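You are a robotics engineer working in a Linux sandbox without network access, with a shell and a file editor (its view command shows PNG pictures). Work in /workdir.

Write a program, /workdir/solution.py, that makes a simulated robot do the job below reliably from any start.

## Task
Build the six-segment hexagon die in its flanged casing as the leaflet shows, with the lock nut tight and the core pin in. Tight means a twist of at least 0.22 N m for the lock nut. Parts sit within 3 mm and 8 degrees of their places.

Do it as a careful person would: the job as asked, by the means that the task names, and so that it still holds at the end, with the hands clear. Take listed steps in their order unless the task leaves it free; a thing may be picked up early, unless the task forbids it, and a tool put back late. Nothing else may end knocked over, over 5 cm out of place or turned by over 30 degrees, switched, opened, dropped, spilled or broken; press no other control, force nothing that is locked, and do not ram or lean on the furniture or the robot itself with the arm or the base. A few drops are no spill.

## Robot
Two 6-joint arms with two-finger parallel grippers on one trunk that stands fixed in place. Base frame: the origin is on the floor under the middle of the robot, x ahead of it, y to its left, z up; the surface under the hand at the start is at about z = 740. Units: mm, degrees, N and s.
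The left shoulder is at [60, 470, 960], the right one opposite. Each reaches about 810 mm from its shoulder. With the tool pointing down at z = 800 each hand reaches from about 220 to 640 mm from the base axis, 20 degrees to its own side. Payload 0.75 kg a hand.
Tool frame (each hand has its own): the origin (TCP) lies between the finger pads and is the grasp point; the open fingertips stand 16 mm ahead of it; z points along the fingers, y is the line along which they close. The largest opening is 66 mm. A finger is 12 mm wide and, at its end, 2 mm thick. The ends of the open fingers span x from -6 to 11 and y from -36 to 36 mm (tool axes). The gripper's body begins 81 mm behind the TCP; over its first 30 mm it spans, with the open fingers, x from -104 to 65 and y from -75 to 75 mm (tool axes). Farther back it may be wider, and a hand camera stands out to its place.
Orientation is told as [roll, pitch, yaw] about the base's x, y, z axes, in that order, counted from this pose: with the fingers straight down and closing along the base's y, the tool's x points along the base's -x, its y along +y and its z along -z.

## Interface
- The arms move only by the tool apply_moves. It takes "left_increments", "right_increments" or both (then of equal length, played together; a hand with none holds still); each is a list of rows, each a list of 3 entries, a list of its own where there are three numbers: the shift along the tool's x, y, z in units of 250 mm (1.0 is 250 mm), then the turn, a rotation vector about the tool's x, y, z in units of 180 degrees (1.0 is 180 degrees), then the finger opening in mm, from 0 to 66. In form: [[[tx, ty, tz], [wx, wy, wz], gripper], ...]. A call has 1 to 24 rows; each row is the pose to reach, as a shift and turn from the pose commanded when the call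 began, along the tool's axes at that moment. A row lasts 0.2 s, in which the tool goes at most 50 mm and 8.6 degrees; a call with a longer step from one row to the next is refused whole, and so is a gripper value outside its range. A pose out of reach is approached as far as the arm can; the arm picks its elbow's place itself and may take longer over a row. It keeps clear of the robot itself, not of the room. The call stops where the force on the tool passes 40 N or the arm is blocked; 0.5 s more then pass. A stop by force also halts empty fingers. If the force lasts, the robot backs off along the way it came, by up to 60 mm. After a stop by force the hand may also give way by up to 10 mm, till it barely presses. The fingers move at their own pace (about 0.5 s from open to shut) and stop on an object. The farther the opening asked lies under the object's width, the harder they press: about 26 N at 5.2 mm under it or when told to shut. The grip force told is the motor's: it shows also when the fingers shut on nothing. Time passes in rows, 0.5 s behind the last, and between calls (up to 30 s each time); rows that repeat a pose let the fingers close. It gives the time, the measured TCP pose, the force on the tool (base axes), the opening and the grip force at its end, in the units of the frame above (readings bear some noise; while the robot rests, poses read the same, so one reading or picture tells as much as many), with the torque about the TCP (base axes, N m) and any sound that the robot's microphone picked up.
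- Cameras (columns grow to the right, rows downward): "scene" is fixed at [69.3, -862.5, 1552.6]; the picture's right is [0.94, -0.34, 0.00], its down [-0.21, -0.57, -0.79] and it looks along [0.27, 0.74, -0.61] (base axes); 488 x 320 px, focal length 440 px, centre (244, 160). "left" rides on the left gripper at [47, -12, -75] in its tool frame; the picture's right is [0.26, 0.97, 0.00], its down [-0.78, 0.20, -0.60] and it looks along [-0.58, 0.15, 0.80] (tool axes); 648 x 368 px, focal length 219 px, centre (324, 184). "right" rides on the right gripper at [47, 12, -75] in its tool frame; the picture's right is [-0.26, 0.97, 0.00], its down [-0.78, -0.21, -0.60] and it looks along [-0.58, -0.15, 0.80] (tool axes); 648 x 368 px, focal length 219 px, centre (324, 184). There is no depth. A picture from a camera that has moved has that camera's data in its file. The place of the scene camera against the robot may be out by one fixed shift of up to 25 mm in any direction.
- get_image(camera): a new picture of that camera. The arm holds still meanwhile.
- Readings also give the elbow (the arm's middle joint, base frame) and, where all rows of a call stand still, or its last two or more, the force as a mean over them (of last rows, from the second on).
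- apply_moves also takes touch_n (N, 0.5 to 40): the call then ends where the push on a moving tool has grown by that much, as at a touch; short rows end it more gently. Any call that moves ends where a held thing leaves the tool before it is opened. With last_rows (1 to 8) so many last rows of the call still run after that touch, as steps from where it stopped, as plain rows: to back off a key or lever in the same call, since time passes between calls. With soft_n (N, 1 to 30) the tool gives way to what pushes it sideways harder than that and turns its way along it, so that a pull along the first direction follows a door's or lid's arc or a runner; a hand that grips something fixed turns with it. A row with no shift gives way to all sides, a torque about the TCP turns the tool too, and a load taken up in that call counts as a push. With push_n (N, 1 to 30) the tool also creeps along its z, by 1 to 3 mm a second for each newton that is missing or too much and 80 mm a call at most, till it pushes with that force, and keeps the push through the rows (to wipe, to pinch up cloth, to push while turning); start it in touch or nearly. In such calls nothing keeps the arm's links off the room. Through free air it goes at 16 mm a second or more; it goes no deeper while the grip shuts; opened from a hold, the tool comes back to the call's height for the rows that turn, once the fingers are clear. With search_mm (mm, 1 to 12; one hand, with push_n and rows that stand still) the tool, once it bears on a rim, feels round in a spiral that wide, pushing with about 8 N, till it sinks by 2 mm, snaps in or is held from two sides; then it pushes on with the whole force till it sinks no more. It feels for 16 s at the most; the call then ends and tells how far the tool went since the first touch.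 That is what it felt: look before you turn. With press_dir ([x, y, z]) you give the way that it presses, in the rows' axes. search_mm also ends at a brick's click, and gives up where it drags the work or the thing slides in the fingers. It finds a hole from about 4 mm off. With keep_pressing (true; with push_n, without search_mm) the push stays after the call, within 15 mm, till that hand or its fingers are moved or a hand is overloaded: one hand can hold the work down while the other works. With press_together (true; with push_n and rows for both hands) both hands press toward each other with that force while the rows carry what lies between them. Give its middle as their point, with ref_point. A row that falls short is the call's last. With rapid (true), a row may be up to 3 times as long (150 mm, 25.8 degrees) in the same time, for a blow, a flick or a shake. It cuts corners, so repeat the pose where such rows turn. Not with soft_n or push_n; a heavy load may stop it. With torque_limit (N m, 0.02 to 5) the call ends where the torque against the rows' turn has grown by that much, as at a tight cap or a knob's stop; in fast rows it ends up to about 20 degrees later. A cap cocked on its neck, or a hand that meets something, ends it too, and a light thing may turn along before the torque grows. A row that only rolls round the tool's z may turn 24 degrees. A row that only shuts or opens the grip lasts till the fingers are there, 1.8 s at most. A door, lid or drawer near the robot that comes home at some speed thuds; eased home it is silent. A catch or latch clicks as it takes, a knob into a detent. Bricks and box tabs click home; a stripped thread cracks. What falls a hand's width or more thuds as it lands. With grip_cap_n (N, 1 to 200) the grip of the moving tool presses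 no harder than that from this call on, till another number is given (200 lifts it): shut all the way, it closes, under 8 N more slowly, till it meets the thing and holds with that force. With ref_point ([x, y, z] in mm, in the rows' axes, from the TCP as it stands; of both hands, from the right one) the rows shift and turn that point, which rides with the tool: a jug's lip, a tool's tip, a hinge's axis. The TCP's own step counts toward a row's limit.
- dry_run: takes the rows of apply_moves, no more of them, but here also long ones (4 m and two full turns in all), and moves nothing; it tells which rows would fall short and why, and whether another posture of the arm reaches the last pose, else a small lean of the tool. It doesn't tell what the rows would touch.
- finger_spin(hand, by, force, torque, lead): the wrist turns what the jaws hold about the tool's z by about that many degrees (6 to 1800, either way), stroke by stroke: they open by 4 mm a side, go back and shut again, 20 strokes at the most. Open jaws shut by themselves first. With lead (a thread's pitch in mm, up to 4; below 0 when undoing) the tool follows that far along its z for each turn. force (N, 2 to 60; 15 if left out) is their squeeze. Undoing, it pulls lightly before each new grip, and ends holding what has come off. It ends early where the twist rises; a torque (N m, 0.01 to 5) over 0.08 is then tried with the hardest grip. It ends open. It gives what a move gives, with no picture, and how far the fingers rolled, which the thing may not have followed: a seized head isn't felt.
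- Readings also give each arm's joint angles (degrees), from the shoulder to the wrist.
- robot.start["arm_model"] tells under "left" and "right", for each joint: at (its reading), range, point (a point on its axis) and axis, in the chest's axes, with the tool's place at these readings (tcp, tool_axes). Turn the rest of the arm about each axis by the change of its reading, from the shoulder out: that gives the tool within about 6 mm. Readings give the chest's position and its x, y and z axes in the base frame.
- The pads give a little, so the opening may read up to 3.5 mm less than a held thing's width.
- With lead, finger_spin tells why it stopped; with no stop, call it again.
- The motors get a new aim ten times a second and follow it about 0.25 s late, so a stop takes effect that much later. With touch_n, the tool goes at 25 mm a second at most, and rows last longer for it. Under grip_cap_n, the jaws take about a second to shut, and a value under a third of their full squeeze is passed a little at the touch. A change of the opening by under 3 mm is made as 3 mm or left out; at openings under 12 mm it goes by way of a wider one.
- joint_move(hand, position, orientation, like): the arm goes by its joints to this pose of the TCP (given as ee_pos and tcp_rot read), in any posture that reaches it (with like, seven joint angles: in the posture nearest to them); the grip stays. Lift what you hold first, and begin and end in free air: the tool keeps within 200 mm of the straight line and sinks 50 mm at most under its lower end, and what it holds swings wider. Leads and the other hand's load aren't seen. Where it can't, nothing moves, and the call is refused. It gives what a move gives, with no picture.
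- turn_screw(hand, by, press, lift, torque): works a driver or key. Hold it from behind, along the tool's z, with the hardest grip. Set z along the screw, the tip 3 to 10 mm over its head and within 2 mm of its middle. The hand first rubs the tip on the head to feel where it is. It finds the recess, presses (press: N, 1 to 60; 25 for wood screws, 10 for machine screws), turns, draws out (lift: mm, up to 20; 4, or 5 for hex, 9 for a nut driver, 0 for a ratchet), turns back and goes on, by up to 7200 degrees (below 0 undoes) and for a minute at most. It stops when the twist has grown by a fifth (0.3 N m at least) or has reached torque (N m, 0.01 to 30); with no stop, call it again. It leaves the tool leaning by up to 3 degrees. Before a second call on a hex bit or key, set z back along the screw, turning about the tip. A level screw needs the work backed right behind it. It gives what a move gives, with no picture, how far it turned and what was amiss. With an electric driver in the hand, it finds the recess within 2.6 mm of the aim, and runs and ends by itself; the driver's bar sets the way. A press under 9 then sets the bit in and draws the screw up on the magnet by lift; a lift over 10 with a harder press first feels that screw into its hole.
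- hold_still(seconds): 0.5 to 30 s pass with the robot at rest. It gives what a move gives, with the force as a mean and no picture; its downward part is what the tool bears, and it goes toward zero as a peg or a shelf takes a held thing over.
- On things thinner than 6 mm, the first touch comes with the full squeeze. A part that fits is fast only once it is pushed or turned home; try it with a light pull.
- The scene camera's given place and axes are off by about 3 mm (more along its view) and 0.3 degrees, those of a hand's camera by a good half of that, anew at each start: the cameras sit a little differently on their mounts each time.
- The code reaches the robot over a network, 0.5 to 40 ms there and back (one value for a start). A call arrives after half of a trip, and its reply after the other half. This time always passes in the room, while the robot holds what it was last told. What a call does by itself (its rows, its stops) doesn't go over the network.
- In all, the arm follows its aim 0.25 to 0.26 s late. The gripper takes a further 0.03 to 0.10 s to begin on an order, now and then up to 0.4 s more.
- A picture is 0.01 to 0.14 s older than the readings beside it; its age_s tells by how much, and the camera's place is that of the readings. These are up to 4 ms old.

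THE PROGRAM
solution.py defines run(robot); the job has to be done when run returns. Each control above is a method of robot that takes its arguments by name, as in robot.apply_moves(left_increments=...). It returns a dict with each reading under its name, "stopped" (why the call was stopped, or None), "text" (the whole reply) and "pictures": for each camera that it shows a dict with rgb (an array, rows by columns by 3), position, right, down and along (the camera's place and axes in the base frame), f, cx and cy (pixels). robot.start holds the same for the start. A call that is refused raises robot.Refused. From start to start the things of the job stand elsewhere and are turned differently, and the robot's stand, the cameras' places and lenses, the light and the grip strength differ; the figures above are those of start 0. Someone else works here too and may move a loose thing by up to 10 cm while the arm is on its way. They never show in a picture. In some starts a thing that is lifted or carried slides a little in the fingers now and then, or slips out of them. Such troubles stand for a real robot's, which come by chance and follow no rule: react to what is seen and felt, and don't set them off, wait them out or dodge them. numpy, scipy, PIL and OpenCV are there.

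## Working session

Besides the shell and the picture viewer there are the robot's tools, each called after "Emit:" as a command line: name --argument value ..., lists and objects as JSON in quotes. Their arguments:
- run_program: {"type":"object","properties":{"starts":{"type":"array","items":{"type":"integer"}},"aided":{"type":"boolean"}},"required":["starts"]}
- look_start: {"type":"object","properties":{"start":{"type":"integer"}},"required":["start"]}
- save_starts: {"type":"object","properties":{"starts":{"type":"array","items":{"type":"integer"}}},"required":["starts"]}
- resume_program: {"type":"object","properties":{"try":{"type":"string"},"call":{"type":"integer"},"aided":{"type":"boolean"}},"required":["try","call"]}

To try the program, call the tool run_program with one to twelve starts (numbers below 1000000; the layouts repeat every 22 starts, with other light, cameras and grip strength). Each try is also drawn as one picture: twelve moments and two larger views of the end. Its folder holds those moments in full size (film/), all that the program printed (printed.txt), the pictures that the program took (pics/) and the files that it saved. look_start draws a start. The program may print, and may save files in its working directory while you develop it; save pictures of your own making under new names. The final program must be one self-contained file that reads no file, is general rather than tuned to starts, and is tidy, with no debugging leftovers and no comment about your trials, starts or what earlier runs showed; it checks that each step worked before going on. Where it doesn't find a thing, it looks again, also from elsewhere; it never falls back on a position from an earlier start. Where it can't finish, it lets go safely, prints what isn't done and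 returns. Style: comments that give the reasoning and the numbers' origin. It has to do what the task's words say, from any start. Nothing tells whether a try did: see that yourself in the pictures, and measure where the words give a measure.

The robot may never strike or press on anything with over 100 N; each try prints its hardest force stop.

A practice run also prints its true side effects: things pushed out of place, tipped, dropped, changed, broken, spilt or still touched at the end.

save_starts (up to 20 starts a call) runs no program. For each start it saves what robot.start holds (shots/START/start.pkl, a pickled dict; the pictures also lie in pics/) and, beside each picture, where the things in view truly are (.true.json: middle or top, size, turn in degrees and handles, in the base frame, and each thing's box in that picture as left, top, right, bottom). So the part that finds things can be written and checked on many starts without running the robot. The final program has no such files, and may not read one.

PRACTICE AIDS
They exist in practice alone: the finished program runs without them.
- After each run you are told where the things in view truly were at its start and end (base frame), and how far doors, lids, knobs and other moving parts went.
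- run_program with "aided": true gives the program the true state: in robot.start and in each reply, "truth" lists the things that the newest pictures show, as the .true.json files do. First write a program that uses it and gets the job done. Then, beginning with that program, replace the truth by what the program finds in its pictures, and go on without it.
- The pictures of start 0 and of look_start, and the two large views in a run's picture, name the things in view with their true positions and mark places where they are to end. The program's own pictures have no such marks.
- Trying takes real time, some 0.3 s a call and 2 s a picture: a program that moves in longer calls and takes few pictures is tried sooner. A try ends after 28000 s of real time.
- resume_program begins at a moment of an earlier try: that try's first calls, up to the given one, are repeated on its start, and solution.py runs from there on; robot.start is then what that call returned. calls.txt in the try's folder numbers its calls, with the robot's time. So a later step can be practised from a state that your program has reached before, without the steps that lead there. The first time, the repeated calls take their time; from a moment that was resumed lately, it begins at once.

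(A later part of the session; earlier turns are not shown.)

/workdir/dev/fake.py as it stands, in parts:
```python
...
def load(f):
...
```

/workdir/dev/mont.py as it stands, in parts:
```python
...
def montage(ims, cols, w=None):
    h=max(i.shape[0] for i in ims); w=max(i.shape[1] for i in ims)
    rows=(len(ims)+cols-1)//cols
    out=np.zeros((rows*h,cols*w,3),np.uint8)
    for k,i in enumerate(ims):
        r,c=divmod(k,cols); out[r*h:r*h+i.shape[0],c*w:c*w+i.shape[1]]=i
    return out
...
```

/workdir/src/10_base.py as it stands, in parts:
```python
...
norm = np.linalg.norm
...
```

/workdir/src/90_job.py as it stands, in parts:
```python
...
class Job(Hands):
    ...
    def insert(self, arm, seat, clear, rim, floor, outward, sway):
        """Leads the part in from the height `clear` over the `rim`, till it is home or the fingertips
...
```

Emit:
run_program --starts '[170,171,172,173,174,175,176,177,178,179,180]' --aided false

```text
start 170: the program ran to its end; ended at 902 s after 540 calls; force stops 0; side effects: none; picture: runs/044_start170/film.png
truly, at the start (base frame, mm): flanged casing middle [429.0, 288.0, 757.0], turned 163.0 degrees; hex ejector middle [587.0, 121.0, 759.0], turned -18.0 degrees; carbide segment middle [381.0, -66.0, 754.0], turned 173.0 degrees; carbide segment middle [475.0, 87.0, 754.0], turned 135.0 degrees; carbide segment middle [560.0, 216.0, 754.0], turned 35.0 degrees; carbide segment middle [386.0, 177.0, 754.0], turned 69.0 degrees; carbide segment middle [637.0, 214.0, 754.0], turned 110.0 degrees; carbide segment middle [472.0, 127.0, 754.0], turned 39.0 degrees; clamp ring middle [361.0, -176.0, 748.0], turned -162.0 degrees; core pin middle [472.0, -86.0, 779.0], turned -109.0 degrees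; lock nut middle [577.0, 25.0, 755.0], turned -75.0 degrees; pin block middle [479.0, -66.0, 753.0], turned -109.0 degrees; thumb nut middle [385.0, 500.0, 748.0], turned -90.0 degrees; keeper disc middle [490.0, 475.0, 748.0], turned -75.0 degrees; blue piercing punch middle [610.0, 421.0, 779.0], turned -90.0 degrees; yellow hexagon punch middle [610.0, 465.0, 778.0], turned -90.0 degrees
truly, at the end (base frame, mm): flanged casing middle [436.0, 286.0, 757.0], turned 145.0 degrees; hex ejector middle [436.0, 286.0, 767.0], turned 26.0 degrees; carbide segment middle [434.0, 273.0, 776.0], turned -94.0 degrees; carbide segment middle [446.0, 279.0, 776.0], turned -34.0 degrees; carbide segment middle [424.0, 281.0, 776.0], turned -153.0 degrees; carbide segment middle [447.0, 292.0, 776.0], turned 26.0 degrees; core pin middle [436.0, 286.0, 781.0], turned -127.0 degrees; lock nut middle [436.0, 286.0, 781.0], turned -33.0 degrees; blue piercing punch middle [610.0, 421.0, 779.0], turned -90.0 degrees; keeper disc middle [490.0, 475.0, 748.0], turned -75.0 degrees; thumb nut middle [385.0, 500.0, 748.0], turned -90.0 degrees; yellow hexagon punch middle [610.0, 465.0, 778.0], turned -90.0 degrees; punch stand middle [610.0, 465.0, 752.0], turned -90.0 degrees; red upsetting punch middle [610.0, 509.0, 779.0], turned -90.0 degrees; cassette base middle [515.0, 630.0, 769.0], turned -90.0 degrees; pin block middle [478.0, -66.0, 753.0], turned -110.0 degrees
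Trouble: the ring is not where it was
The die is built; the nut bore 0.38 N m.

start 171: the program ran to its end; ended at 1031 s after 595 calls; force stops 0; side effects: none; picture: runs/044_start171/film.png
truly, at the start (base frame, mm): flanged casing middle [571.0, 202.0, 757.0], turned -163.0 degrees; hex ejector middle [617.0, -125.0, 759.0], turned -71.0 degrees; carbide segment middle [420.0, 258.0, 754.0], turned 49.0 degrees; carbide segment middle [355.0, -75.0, 754.0], turned -32.0 degrees; carbide segment middle [460.0, 96.0, 754.0], turned 170.0 degrees; carbide segment middle [525.0, -112.0, 754.0], turned -82.0 degrees; carbide segment middle [355.0, 24.0, 754.0], turned -159.0 degrees; carbide segment middle [446.0, 325.0, 754.0], turned -153.0 degrees; clamp ring middle [366.0, 90.0, 748.0], turned -28.0 degrees; core pin middle [450.0, -104.0, 779.0], turned -54.0 degrees; lock nut middle [528.0, 51.0, 755.0], turned -114.0 degrees; pin block middle [438.0, -87.0, 753.0], turned -54.0 degrees; blue piercing punch middle [560.0, 471.0, 779.0], turned -90.0 degrees; keeper disc middle [440.0, 525.0, 748.0], turned -75.0 degrees; yellow hexagon punch middle [560.0, 515.0, 778.0], turned -90.0 degrees; thumb nut middle [335.0, 550.0, 748.0], turned -90.0 degrees
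truly, at the end (base frame, mm): flanged casing middle [544.0, 226.0, 757.0], turned 177.0 degrees; hex ejector middle [544.0, 226.0, 767.0], turned -63.0 degrees; carbide segment middle [557.0, 225.0, 776.0], turned -4.0 degrees; carbide segment middle [539.0, 237.0, 776.0], turned 117.0 degrees; carbide segment middle [551.0, 236.0, 776.0], turned 56.0 degrees; carbide segment middle [550.0, 215.0, 776.0], turned -64.0 degrees; core pin middle [544.0, 226.0, 781.0], turned -14.0 degrees; lock nut middle [544.0, 226.0, 781.0], turned -90.0 degrees; leaflet middle [761.0, 195.0, 873.0], turned -87.0 degrees; blue piercing punch middle [560.0, 471.0, 779.0], turned -90.0 degrees; yellow hexagon punch middle [560.0, 515.0, 778.0], turned -90.0 degrees; punch stand middle [560.0, 515.0, 752.0], turned -90.0 degrees; red upsetting punch middle [560.0, 559.0, 779.0], turned -90.0 degrees; keeper disc middle [440.0, 525.0, 748.0], turned -75.0 degrees; pin block middle [437.0, -86.0, 753.0], turned -54.0 degrees; thumb nut middle [335.0, 550.0, 748.0], turned -90.0 degrees
The die is built; the nut bore 0.41 N m.

start 172: the program ran to its end; ended at 833 s after 496 calls; force stops 0; side effects: none; picture: runs/044_start172/film.png
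truly, at the start (base frame, mm): flanged casing middle [382.0, 262.0, 757.0], turned 47.0 degrees; hex ejector middle [557.0, 120.0, 759.0], turned -24.0 degrees; carbide segment middle [443.0, 181.0, 754.0], turned -68.0 degrees; carbide segment middle [278.0, -24.0, 754.0], turned 65.0 degrees; carbide segment middle [333.0, -35.0, 754.0], turned 124.0 degrees; carbide segment middle [360.0, 100.0, 754.0], turned 107.0 degrees; carbide segment middle [326.0, 178.0, 754.0], turned -174.0 degrees; carbide segment middle [377.0, 57.0, 754.0], turned -98.0 degrees; clamp ring middle [562.0, 48.0, 748.0], turned -80.0 degrees; core pin middle [400.0, -155.0, 779.0], turned -78.0 degrees; lock nut middle [436.0, -6.0, 755.0], turned 176.0 degrees; blue piercing punch middle [510.0, 421.0, 779.0], turned -90.0 degrees; yellow hexagon punch middle [510.0, 465.0, 778.0], turned -90.0 degrees; pin block middle [395.0, -134.0, 753.0], turned -78.0 degrees; punch stand middle [510.0, 465.0, 752.0], turned -90.0 degrees; red upsetting punch middle [510.0, 509.0, 779.0], turned -90.0 degrees
truly, at the end (base frame, mm): flanged casing middle [307.0, 6.0, 757.0], turned 28.0 degrees; hex ejector middle [307.0, 6.0, 767.0], turned -32.0 degrees; carbide segment middle [306.0, -6.0, 776.0], turned -92.0 degrees; carbide segment middle [307.0, 19.0, 776.0], turned 88.0 degrees; carbide segment middle [318.0, -1.0, 776.0], turned -32.0 degrees; carbide segment middle [318.0, 12.0, 776.0], turned 28.0 degrees; carbide segment middle [296.0, 0.0, 776.0], turned -152.0 degrees; carbide segment middle [296.0, 13.0, 776.0], turned 148.0 degrees; core pin middle [307.0, 6.0, 781.0], turned -58.0 degrees; lock nut middle [307.0, 6.0, 781.0], turned -171.0 degrees; pin block middle [394.0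, -136.0, 753.0], turned -79.0 degrees; keeper disc middle [390.0, 475.0, 748.0], turned -75.0 degrees; blue piercing punch middle [510.0, 421.0, 779.0], turned -90.0 degrees; yellow hexagon punch middle [510.0, 465.0, 778.0], turned -90.0 degrees; red upsetting punch middle [510.0, 509.0, 779.0], turned -90.0 degrees; punch stand middle [510.0, 465.0, 752.0], turned -90.0 degrees
The die is built; the nut bore 0.31 N m.

start 173: the program ran to its end; ended at 932 s after 543 calls; force stops 0; side effects: none; picture: runs/044_start173/film.png
truly, at the start (base frame, mm): flanged casing middle [414.0, -105.0, 757.0], turned -73.0 degrees; hex ejector middle [520.0, -121.0, 759.0], turned 88.0 degrees; carbide segment middle [307.0, 158.0, 754.0], turned 118.0 degrees; carbide segment middle [560.0, 69.0, 754.0], turned 105.0 degrees; carbide segment middle [489.0, 86.0, 754.0], turned -91.0 degrees; carbide segment middle [528.0, -65.0, 754.0], turned -32.0 degrees; carbide segment middle [491.0, -7.0, 754.0], turned -161.0 degrees; carbide segment middle [627.0, -189.0, 754.0], turned 10.0 degrees; clamp ring middle [523.0, 215.0, 748.0], turned 147.0 degrees; core pin middle [522.0, -236.0, 779.0], turned -97.0 degrees; lock nut middle [401.0, -215.0, 755.0], turned 113.0 degrees; pin block middle [525.0, -215.0, 753.0], turned -97.0 degrees; blue piercing punch middle [560.0, 371.0, 779.0], turned -90.0 degrees; keeper disc middle [440.0, 425.0, 748.0], turned -75.0 degrees; yellow hexagon punch middle [560.0, 415.0, 778.0], turned -90.0 degrees; thumb nut middle [335.0, 450.0, 748.0], turned -90.0 degrees
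truly, at the end (base frame, mm): flanged casing middle [335.0, 6.0, 757.0], turned -102.0 degrees; hex ejector middle [335.0, 6.0, 767.0], turned 79.0 degrees; carbide segment middle [338.0, 19.0, 776.0], turned 78.0 degrees; carbide segment middle [347.0, 10.0, 776.0], turned 18.0 degrees; carbide segment middle [323.0, 2.0, 776.0], turned -161.0 degrees; carbide segment middle [326.0, 14.0, 776.0], turned 139.0 degrees; carbide segment middle [333.0, -7.0, 776.0], turned -101.0 degrees; carbide segment middle [345.0, -2.0, 776.0], turned -42.0 degrees; clamp ring middle [336.0, 6.0, 782.0], turned 139.0 degrees; core pin middle [335.0, 6.0, 781.0], turned -82.0 degrees; lock nut middle [335.0, 6.0, 781.0], turned 59.0 degrees; keeper disc middle [440.0, 425.0, 748.0], turned -75.0 degrees; pin block middle [524.0, -215.0, 753.0], turned -97.0 degrees; cassette base middle [465.0, 580.0, 769.0], turned -90.0 degrees; yellow hexagon punch middle [560.0, 415.0, 778.0], turned -90.0 degrees; blue piercing punch middle [560.0, 371.0, 779.0], turned -90.0 degrees
The die is built; the nut bore 0.33 N m.

start 174: the program ran to its end; ended at 1255 s after 735 calls; force stops 0; side effects: none; picture: runs/044_start174/film.png
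truly, at the start (base frame, mm): flanged casing middle [308.0, -172.0, 757.0], turned -98.0 degrees; hex ejector middle [399.0, -67.0, 759.0], turned -76.0 degrees; carbide segment middle [443.0, -111.0, 754.0], turned -149.0 degrees; carbide segment middle [513.0, -102.0, 754.0], turned 136.0 degrees; carbide segment middle [426.0, 264.0, 754.0], turned 18.0 degrees; carbide segment middle [493.0, -188.0, 754.0], turned 134.0 degrees; carbide segment middle [472.0, 93.0, 754.0], turned -81.0 degrees; carbide segment middle [385.0, -22.0, 754.0], turned -147.0 degrees; clamp ring middle [400.0, 60.0, 748.0], turned 129.0 degrees; core pin middle [581.0, -256.0, 779.0], turned -97.0 degrees; lock nut middle [538.0, 8.0, 755.0], turned -110.0 degrees; pin block middle [584.0, -235.0, 753.0], turned -97.0 degrees; thumb nut middle [335.0, 450.0, 748.0], turned -90.0 degrees; keeper disc middle [440.0, 425.0, 748.0], turned -75.0 degrees
truly, at the end (base frame, mm): flanged casing middle [335.0, -8.0, 757.0], turned -125.0 degrees; hex ejector middle [335.0, -8.0, 767.0], turned -65.0 degrees; carbide segment middle [347.0, -9.0, 776.0], turned -6.0 degrees; carbide segment middle [330.0, 4.0, 776.0], turned 115.0 degrees; carbide segment middle [340.0, -19.0, 776.0], turned -65.0 degrees; carbide segment middle [342.0, 2.0, 776.0], turned 55.0 degrees; carbide segment middle [327.0, -18.0, 776.0], turned -125.0 degrees; carbide segment middle [322.0, -7.0, 776.0], turned 175.0 degrees; core pin middle [335.0, -8.0, 781.0], turned -74.0 degrees; lock nut middle [335.0, -8.0, 781.0], turned -171.0 degrees; thumb nut middle [335.0, 450.0, 748.0], turned -90.0 degrees; yellow hexagon punch middle [560.0, 415.0, 778.0], turned -90.0 degrees; blue piercing punch middle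 [560.0, 371.0, 779.0], turned -90.0 degrees; red upsetting punch middle [560.0, 459.0, 779.0], turned -90.0 degrees; punch stand middle [560.0, 415.0, 752.0], turned -90.0 degrees; pin block middle [582.0, -236.0, 753.0], turned -99.0 degrees
Trouble: the right arm's move ended early (stopped in row 7 (right hand): the held thing left the tool; the commanded pose is now the measured one)
Trouble: the right arm's move ended early (stopped in row 6 (right hand): the held thing left the tool; the commanded pose is now the measured one)
Trouble: the left arm's move ended early (stopped in row 7 (left hand): the held thing left the tool; the commanded pose is now the measured one)
The die is built; the nut bore 0.32 N m.

start 175: the program ran to its end; ended at 1012 s after 586 calls; force stops 0; side effects: none; picture: runs/044_start175/film.png
truly, at the start (base frame, mm): flanged casing middle [316.0, -193.0, 757.0], turned -117.0 degrees; hex ejector middle [282.0, -105.0, 759.0], turned 0.0 degrees; carbide segment middle [531.0, 87.0, 754.0], turned 55.0 degrees; carbide segment middle [480.0, 293.0, 754.0], turned -67.0 degrees; carbide segment middle [393.0, 111.0, 754.0], turned -35.0 degrees; carbide segment middle [410.0, 159.0, 754.0], turned 59.0 degrees; carbide segment middle [453.0, 244.0, 754.0], turned -85.0 degrees; carbide segment middle [413.0, 272.0, 754.0], turned 29.0 degrees; clamp ring middle [353.0, 9.0, 748.0], turned 83.0 degrees; core pin middle [562.0, -160.0, 779.0], turned -66.0 degrees; lock nut middle [427.0, -154.0, 755.0], turned 59.0 degrees; pin block middle [553.0, -141.0, 753.0], turned -66.0 degrees; keeper disc middle [390.0, 475.0, 748.0], turned -75.0 degrees; punch stand middle [510.0, 465.0, 752.0], turned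 -90.0 degrees; thumb nut middle [285.0, 500.0, 748.0], turned -90.0 degrees; leaflet middle [740.0, 35.0, 873.0], turned -92.0 degrees
truly, at the end (base frame, mm): flanged casing middle [318.0, -190.0, 757.0], turned -132.0 degrees; hex ejector middle [318.0, -190.0, 767.0], turned -13.0 degrees; carbide segment middle [310.0, -200.0, 776.0], turned -133.0 degrees; carbide segment middle [314.0, -178.0, 776.0], turned 108.0 degrees; carbide segment middle [306.0, -187.0, 776.0], turned 168.0 degrees; carbide segment middle [330.0, -193.0, 776.0], turned -12.0 degrees; carbide segment middle [322.0, -202.0, 776.0], turned -73.0 degrees; core pin middle [318.0, -190.0, 781.0], turned -48.0 degrees; lock nut middle [318.0, -190.0, 781.0], turned -19.0 degrees; pin block middle [552.0, -141.0, 753.0], turned -67.0 degrees; punch stand middle [510.0, 465.0, 752.0], turned -90.0 degrees
The die is built; the nut bore 0.34 N m.

start 176: the program ran to its end; ended at 934 s after 556 calls; force stops 0; side effects: none; picture: runs/044_start176/film.png
truly, at the start (base frame, mm): flanged casing middle [333.0, -122.0, 757.0], turned 169.0 degrees; hex ejector middle [540.0, 58.0, 759.0], turned 121.0 degrees; carbide segment middle [384.0, -45.0, 754.0], turned 35.0 degrees; carbide segment middle [460.0, 226.0, 754.0], turned -21.0 degrees; carbide segment middle [518.0, 276.0, 754.0], turned 130.0 degrees; carbide segment middle [551.0, 22.0, 754.0], turned 65.0 degrees; carbide segment middle [336.0, -6.0, 754.0], turned -152.0 degrees; carbide segment middle [453.0, 38.0, 754.0], turned 98.0 degrees; clamp ring middle [400.0, 194.0, 748.0], turned -173.0 degrees; core pin middle [556.0, -133.0, 779.0], turned -100.0 degrees; lock nut middle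 [428.0, -212.0, 755.0], turned 102.0 degrees; blue piercing punch middle [510.0, 421.0, 779.0], turned -90.0 degrees; pin block middle [559.0, -112.0, 753.0], turned -100.0 degrees; keeper disc middle [390.0, 475.0, 748.0], turned -75.0 degrees
truly, at the end (base frame, mm): flanged casing middle [308.0, -8.0, 757.0], turned 144.0 degrees; hex ejector middle [308.0, -8.0, 767.0], turned 24.0 degrees; carbide segment middle [297.0, -13.0, 776.0], turned -155.0 degrees; carbide segment middle [320.0, -3.0, 776.0], turned 24.0 degrees; carbide segment middle [309.0, 5.0, 776.0], turned 84.0 degrees; carbide segment middle [307.0, -20.0, 776.0], turned -96.0 degrees; carbide segment middle [298.0, 0.0, 776.0], turned 144.0 degrees; carbide segment middle [318.0, -15.0, 776.0], turned -36.0 degrees; clamp ring middle [308.0, -7.0, 782.0], turned 144.0 degrees; core pin middle [308.0, -8.0, 781.0], turned -99.0 degrees; lock nut middle [308.0, -8.0, 781.0], turned -6.0 degrees; keeper disc middle [390.0, 475.0, 748.0], turned -75.0 degrees; blue piercing punch middle [510.0, 421.0, 779.0], turned -90.0 degrees; pin block middle [559.0, -112.0, 753.0], turned -100.0 degrees; punch stand middle [510.0, 465.0, 752.0], turned -90.0 degrees; leaflet middle [730.0, -10.0, 873.0], turned -93.0 degrees
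Trouble: the right arm's move ended early (stopped in row 6 (right hand): the held thing left the tool; the commanded pose is now the measured one)
The die is built; the nut bore 0.34 N m.

start 177: the program ran to its end; ended at 829 s after 482 calls; force stops 0; side effects: none; picture: runs/044_start177/film.png
truly, at the start (base frame, mm): flanged casing middle [300.0, -90.0, 757.0], turned -22.0 degrees; hex ejector middle [465.0, -338.0, 759.0], turned -146.0 degrees; carbide segment middle [386.0, -155.0, 754.0], turned -82.0 degrees; carbide segment middle [270.0, 152.0, 754.0], turned 65.0 degrees; carbide segment middle [381.0, 140.0, 754.0], turned -172.0 degrees; carbide segment middle [473.0, 167.0, 754.0], turned -91.0 degrees; carbide segment middle [616.0, -126.0, 754.0], turned -23.0 degrees; carbide segment middle [395.0, 93.0, 754.0], turned 77.0 degrees; clamp ring middle [259.0, -248.0, 748.0], turned 107.0 degrees; core pin middle [490.0, -199.0, 779.0], turned -93.0 degrees; lock nut middle [416.0, 7.0, 755.0], turned 113.0 degrees; pin block middle [491.0, -178.0, 753.0], turned -93.0 degrees; blue piercing punch middle [510.0, 321.0, 779.0], turned -90.0 degrees; keeper disc middle [390.0, 375.0, 748.0], turned -75.0 degrees; thumb nut middle [285.0, 400.0, 748.0], turned -90.0 degrees; punch stand middle [510.0, 365.0, 752.0], turned -90.0 degrees
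truly, at the end (base frame, mm): flanged casing middle [282.0, -22.0, 757.0], turned -45.0 degrees; hex ejector middle [282.0, -22.0, 767.0], turned -105.0 degrees; carbide segment middle [291.0, -31.0, 776.0], turned -45.0 degrees; carbide segment middle [286.0, -10.0, 776.0], turned 74.0 degrees; carbide segment middle [273.0, -13.0, 776.0], turned 135.0 degrees; carbide segment middle [270.0, -26.0, 776.0], turned -165.0 degrees; carbide segment middle [279.0, -34.0, 776.0], turned -104.0 degrees; carbide segment middle [295.0, -19.0, 776.0], turned 15.0 degrees; core pin middle [282.0, -22.0, 781.0], turned -94.0 degrees; lock nut middle [282.0, -22.0, 781.0], turned 16.0 degrees; thumb nut middle [285.0, 400.0, 748.0], turned -90.0 degrees; keeper disc middle [390.0, 375.0, 748.0], turned -75.0 degrees; cassette base middle [415.0, 530.0, 769.0], turned -90.0 degrees; pin block middle [490.0, -179.0, 753.0], turned -95.0 degrees; red upsetting punch middle [510.0, 409.0, 779.0], turned -90.0 degrees; yellow hexagon punch middle [510.0, 365.0, 778.0], turned -90.0 degrees
The die is built; the nut bore 0.33 N m.

start 178: the program ran to its end; ended at 1290 s after 747 calls; force stops 0; side effects: none; picture: runs/044_start178/film.png
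truly, at the start (base frame, mm): flanged casing middle [509.0, 43.0, 757.0], turned -76.0 degrees; hex ejector middle [467.0, -167.0, 759.0], turned -66.0 degrees; carbide segment middle [353.0, 124.0, 754.0], turned 9.0 degrees; carbide segment middle [454.0, 192.0, 754.0], turned 100.0 degrees; carbide segment middle [429.0, 82.0, 754.0], turned -157.0 degrees; carbide segment middle [642.0, 87.0, 754.0], turned 148.0 degrees; carbide segment middle [530.0, 163.0, 754.0], turned 133.0 degrees; carbide segment middle [434.0, -11.0, 754.0], turned 137.0 degrees; clamp ring middle [603.0, -162.0, 748.0], turned 72.0 degrees; core pin middle [611.0, -87.0, 779.0], turned -91.0 degrees; lock nut middle [470.0, -108.0, 755.0], turned -1.0 degrees; blue piercing punch middle [560.0, 471.0, 779.0], turned -90.0 degrees; keeper disc middle [440.0, 525.0, 748.0], turned -75.0 degrees; thumb nut middle [335.0, 550.0, 748.0], turned -90.0 degrees; yellow hexagon punch middle [560.0, 515.0, 778.0], turned -90.0 degrees; pin block middle [611.0, -66.0, 753.0], turned -91.0 degrees
truly, at the end (base frame, mm): flanged casing middle [332.0, 10.0, 757.0], turned -98.0 degrees; hex ejector middle [332.0, 11.0, 767.0], turned -100.0 degrees; carbide segment middle [344.0, 15.0, 776.0], turned 19.0 degrees; carbide segment middle [334.0, 23.0, 776.0], turned 80.0 degrees; carbide segment middle [329.0, -2.0, 776.0], turned -99.0 degrees; carbide segment middle [320.0, 6.0, 776.0], turned -159.0 degrees; carbide segment middle [341.0, 3.0, 776.0], turned -40.0 degrees; carbide segment middle [322.0, 18.0, 776.0], turned 141.0 degrees; core pin middle [332.0, 10.0, 781.0], turned -38.0 degrees; lock nut middle [332.0, 10.0, 781.0], turned -45.0 degrees; thumb nut middle [335.0,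 550.0, 748.0], turned -90.0 degrees; keeper disc middle [440.0, 525.0, 748.0], turned -75.0 degrees; pin block middle [610.0, -67.0, 753.0], turned -92.0 degrees; blue piercing punch middle [560.0, 471.0, 779.0], turned -90.0 degrees; yellow hexagon punch middle [560.0, 515.0, 778.0], turned -90.0 degrees; red upsetting punch middle [560.0, 559.0, 779.0], turned -90.0 degrees
Trouble: the left arm's move ended early (stopped in row 9 (left hand): the held thing left the tool; the commanded pose is now the measured one)
Trouble: the left arm's move ended early (stopped in row 10 (left hand): the held thing left the tool; the commanded pose is now the measured one)
Trouble: out of the left arm's reach
Trouble: the left arm's move ended early (stopped in row 6 (left hand): the held thing left the tool; the commanded pose is now the measured one)
The die is built; the nut bore 0.34 N m.

start 179: the program ran to its end; ended at 1031 s after 601 calls; force stops 0; side effects: none; picture: runs/044_start179/film.png
truly, at the start (base frame, mm): flanged casing middle [466.0, 270.0, 757.0], turned 159.0 degrees; hex ejector middle [464.0, -76.0, 759.0], turned -6.0 degrees; carbide segment middle [402.0, 65.0, 754.0], turned 76.0 degrees; carbide segment middle [447.0, 90.0, 754.0], turned 114.0 degrees; carbide segment middle [442.0, 46.0, 754.0], turned -82.0 degrees; carbide segment middle [496.0, 434.0, 754.0], turned 15.0 degrees; carbide segment middle [443.0, 130.0, 754.0], turned -168.0 degrees; carbide segment middle [615.0, 168.0, 754.0], turned 72.0 degrees; clamp ring middle [373.0, -44.0, 748.0], turned -4.0 degrees; core pin middle [575.0, -97.0, 779.0], turned -75.0 degrees; lock nut middle [525.0, 126.0, 755.0], turned 79.0 degrees; blue piercing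 punch middle [560.0, 521.0, 779.0], turned -90.0 degrees; pin block middle [569.0, -76.0, 753.0], turned -75.0 degrees; yellow hexagon punch middle [560.0, 565.0, 778.0], turned -90.0 degrees; keeper disc middle [440.0, 575.0, 748.0], turned -75.0 degrees; punch stand middle [560.0, 565.0, 752.0], turned -90.0 degrees
truly, at the end (base frame, mm): flanged casing middle [337.0, -5.0, 757.0], turned 129.0 degrees; hex ejector middle [337.0, -5.0, 767.0], turned -52.0 degrees; carbide segment middle [330.0, 5.0, 776.0], turned 128.0 degrees; carbide segment middle [342.0, 7.0, 776.0], turned 70.0 degrees; carbide segment middle [333.0, -17.0, 776.0], turned -112.0 degrees; carbide segment middle [350.0, -3.0, 776.0], turned 9.0 degrees; carbide segment middle [325.0, -7.0, 776.0], turned -172.0 degrees; carbide segment middle [346.0, -14.0, 776.0], turned -51.0 degrees; core pin middle [337.0, -5.0, 781.0], turned -37.0 degrees; lock nut middle [337.0, -5.0, 781.0], turned 76.0 degrees; pin block middle [568.0, -77.0, 753.0], turned -76.0 degrees; thumb nut middle [335.0, 600.0, 748.0], turned -90.0 degrees; keeper disc middle [440.0, 575.0, 748.0], turned -75.0 degrees; blue piercing punch middle [560.0, 521.0, 779.0], turned -90.0 degrees; yellow hexagon punch middle [560.0, 565.0, 778.0], turned -90.0 degrees; punch stand middle [560.0, 565.0, 752.0], turned -90.0 degrees
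Trouble: the right arm's move ended early (stopped in row 6 (right hand): the held thing left the tool; the commanded pose is now the measured one)
Trouble: the left arm's move ended early (stopped in row 11 (left hand): the held thing left the tool; the commanded pose is now the measured one)
The die is built; the nut bore 0.33 N m.

start 180: the program ran to its end; ended at 966 s after 566 calls; force stops 0; side effects: none; picture: runs/044_start180/film.png
truly, at the start (base frame, mm): flanged casing middle [412.0, 99.0, 757.0], turned 22.0 degrees; hex ejector middle [348.0, 7.0, 759.0], turned 42.0 degrees; carbide segment middle [467.0, -3.0, 754.0], turned 7.0 degrees; carbide segment middle [475.0, -81.0, 754.0], turned -70.0 degrees; carbide segment middle [493.0, 271.0, 754.0], turned 162.0 degrees; carbide segment middle [501.0, -35.0, 754.0], turned -105.0 degrees; carbide segment middle [555.0, 141.0, 754.0], turned 90.0 degrees; carbide segment middle [528.0, 28.0, 754.0], turned -94.0 degrees; clamp ring middle [423.0, 274.0, 748.0], turned -134.0 degrees; core pin middle [631.0, -103.0, 779.0], turned -105.0 degrees; lock nut middle [314.0, -89.0, 755.0], turned 128.0 degrees; pin block middle [636.0, -83.0, 753.0], turned -105.0 degrees; blue piercing punch middle [560.0, 471.0, 779.0], turned -90.0 degrees; thumb nut middle [335.0, 550.0, 748.0], turned -90.0 degrees; keeper disc middle [440.0, 525.0, 748.0], turned -75.0 degrees
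truly, at the end (base frame, mm): flanged casing middle [338.0, -5.0, 757.0], turned -19.0 degrees; hex ejector middle [338.0, -4.0, 767.0], turned 41.0 degrees; carbide segment middle [341.0, -17.0, 776.0], turned -79.0 degrees; carbide segment middle [329.0, -13.0, 776.0], turned -139.0 degrees; carbide segment middle [326.0, 0.0, 776.0], turned 161.0 degrees; carbide segment middle [350.0, -9.0, 776.0], turned -19.0 degrees; carbide segment middle [336.0, 8.0, 776.0], turned 101.0 degrees; carbide segment middle [348.0, 4.0, 776.0], turned 41.0 degrees; core pin middle [338.0, -4.0, 781.0], turned -66.0 degrees; lock nut middle [338.0, -5.0, 781.0], turned 96.0 degrees; thumb nut middle [335.0, 550.0, 748.0], turned -90.0 degrees; keeper disc middle [440.0, 525.0, 748.0], turned -75.0 degrees; blue piercing punch middle [560.0, 471.0, 779.0], turned -90.0 degrees; pin block middle [635.0, -84.0, 753.0], turned -106.0 degrees; yellow hexagon punch middle [560.0, 515.0, 778.0], turned -90.0 degrees; red upsetting punch middle [560.0, 559.0, 779.0], turned -90.0 degrees
The die is built; the nut bore 0.35 N m.
```

```bash
cd /workdir; cat dev/ends.py; ls runs/044_start170/pics | tail -30 | tr '\n' ' '; tail -5 runs/044_start170/calls.txt | cut -c1-200
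```

```text
# ends.py run start... : hand pictures of the casing before the nut went on
import sys,glob,os,cv2,json,re,numpy as np
sys.path.insert(0,'/workdir/dev'); from mont import montage
ims=[]
for a in sys.argv[2:]:
    s,x,y=a.split(','); c=np.array([float(x),float(y),785.])
    d='/workdir/runs/%s_start%s/pics/'%(sys.argv[1],s)
    fs=sorted([f for f in os.listdir(d) if f.endswith('png')],key=lambda f:int(f.split('_')[0]))
    near=[]
    for f in fs[-45:]:
        j=json.load(open(d+f[:-3]+'json')); v=c-j['position']
        near.append((f,j,v))
    # runs of pictures close to the casing; the ring's check is the last before the hand leaves for the nut
    close=[np.linalg.norm(v[:2])<85 and abs(v[2])<170 for f,j,v in near]
    ends=[i for i in range(len(close)) if close[i] and (i+1==len(close) or not close[i+1])]
    for i in ends[-4:]:
        f,j,v=near[i]; p=np.array([v@j['right'],v@j['down']])/(v@j['along'])*j['f']+[j['cx'],j['cy']]
        x0,y0=np.clip(p-80,0,[648-160,368-160]).astype(int)
        im=cv2.imread(d+f)[y0:y0+160,x0:x0+160]; im=cv2.resize((255*(im/255.)**.7).astype(np.uint8),None,fx=1.5,fy=1.5,interpolation=cv2.INTER_CUBIC)
        cv2.putText(im,s+' '+f[:3],(5,18),0,.6,(0,0,255),2); ims.append(im)
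cv2.imwrite('/workdir/v/a.png',montage(ims,4))
484_left.json 484_left.png 492_left.json 492_left.png 498_left.json 498_left.png 506_left.json 506_left.png 516_left.json 516_left.png 526_left.json 526_left.png 536_left.json 536_left.png 545_left.json 545_left.png 556_left.json 556_left.png 561_left.json 561_left.png 563_left.json 563_left.png 574_left.json 574_left.png 577_left.json 577_left.png 579_left.json 579_left.png 588_left.json 588_left.png 536 896.1 s apply_moves
537 897.6 s apply_moves
538 897.7 s get_image
539 900.1 s apply_moves
540 901.7 s apply_moves
```

```bash
cd /workdir && cat > dev/ends2.py <<'E'
# ends2.py run s,x,y ... : the last picture of the casing before the hand leaves it for the nut, and the one before
import sys,os,cv2,json,numpy as np
sys.path.insert(0,'/workdir/dev'); from mont import montage
ims=[]
for a in sys.argv[2:]:
    s,x,y=a.split(','); c=np.array([float(x),float(y),785.])
    d='/workdir/runs/%s_start%s/pics/'%(sys.argv[1],s)
    fs=sorted([f for f in os.listdir(d) if f.endswith('png')],key=lambda f:int(f.split('_')[0]))
    near=[]
    for f in fs[-60:]:
        j=json.load(open(d+f[:-3]+'json')); near.append((f,j,c-j['position']))
    close=[np.linalg.norm(v[:2])<85 and abs(v[2])<170 for f,j,v in near]
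    ends=[i for i in range(len(close)) if close[i] and (i+1==len(close) or not close[i+1])]
    for i in ends[-4:-1]:
        f,j,v=near[i]; p=np.array([v@j['right'],v@j['down']])/(v@j['along'])*j['f']+[j['cx'],j['cy']]
        x0,y0=np.clip(p-80,0,[648-160,368-160]).astype(int)
        im=cv2.imread(d+f)[y0:y0+160,x0:x0+160]; im=cv2.resize((255*(im/255.)**.7).astype(np.uint8),None,fx=1.4,fy=1.4,interpolation=cv2.INTER_CUBIC)
        cv2.putText(im,s+' '+f[:3],(5,18),0,.6,(0,0,255),2); ims.append(im)
cv2.imwrite('/workdir/v/a.png',montage(ims,6))
E
python dev/ends2.py 044 170,436,286 171,544,226 172,307,6 174,335,-8 175,318,-190 177,282,-22 178,332,10 179,337,-5 180,338,-5
```

```text
(no output)
```

View /workdir/v/a.png

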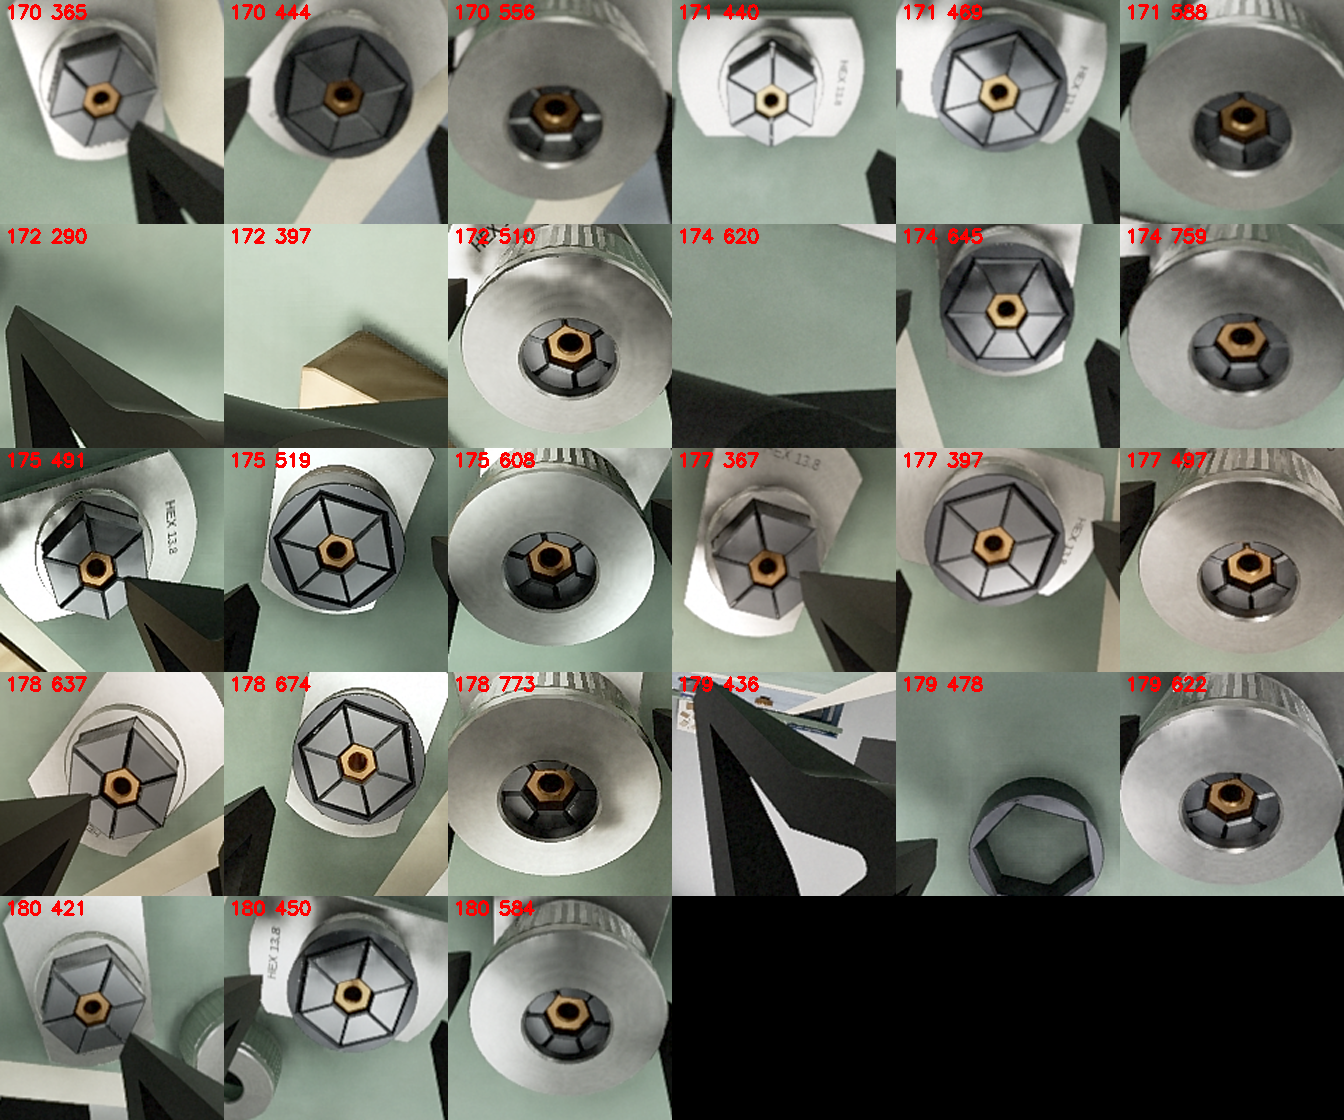

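```bash
cd /workdir && python - <<'E'
import sys,os,cv2,json,numpy as np
sys.path.insert(0,'/workdir/dev'); from mont import montage
ims=[]
for s,a,b,cs in ((172,360,430,[(382,262),(307,6)]),(179,470,550,[(466,270),(337,-5)])):
    d='/workdir/runs/044_start%d/pics/'%s
    for f in sorted([f for f in os.listdir(d) if f.endswith('png')],key=lambda f:int(f.split('_')[0])):
        if a<=int(f.split('_')[0])<=b:
            j=json.load(open(d+f[:-3]+'json'))
            for c in cs:
                v=np.array([*c,785.])-j['position']
                if np.linalg.norm(v[:2])>90: continue
                p=np.array([v@j['right'],v@j['down']])/max(v@j['along'],1)*j['f']+[j['cx'],j['cy']]
                x0,y0=np.clip(p-90,0,[648-180,368-180]).astype(int)
                im=cv2.imread(d+f)[y0:y0+180,x0:x0+180]; im=(255*(im/255.)**.7).astype(np.uint8).copy()
                cv2.putText(im,'%d %s'%(s,f[:3]),(5,18),0,.6,(0,0,255),2); ims.append(im)
cv2.imwrite('/workdir/v/a.png',montage(ims,7))
E
```

```text
(no output)
```

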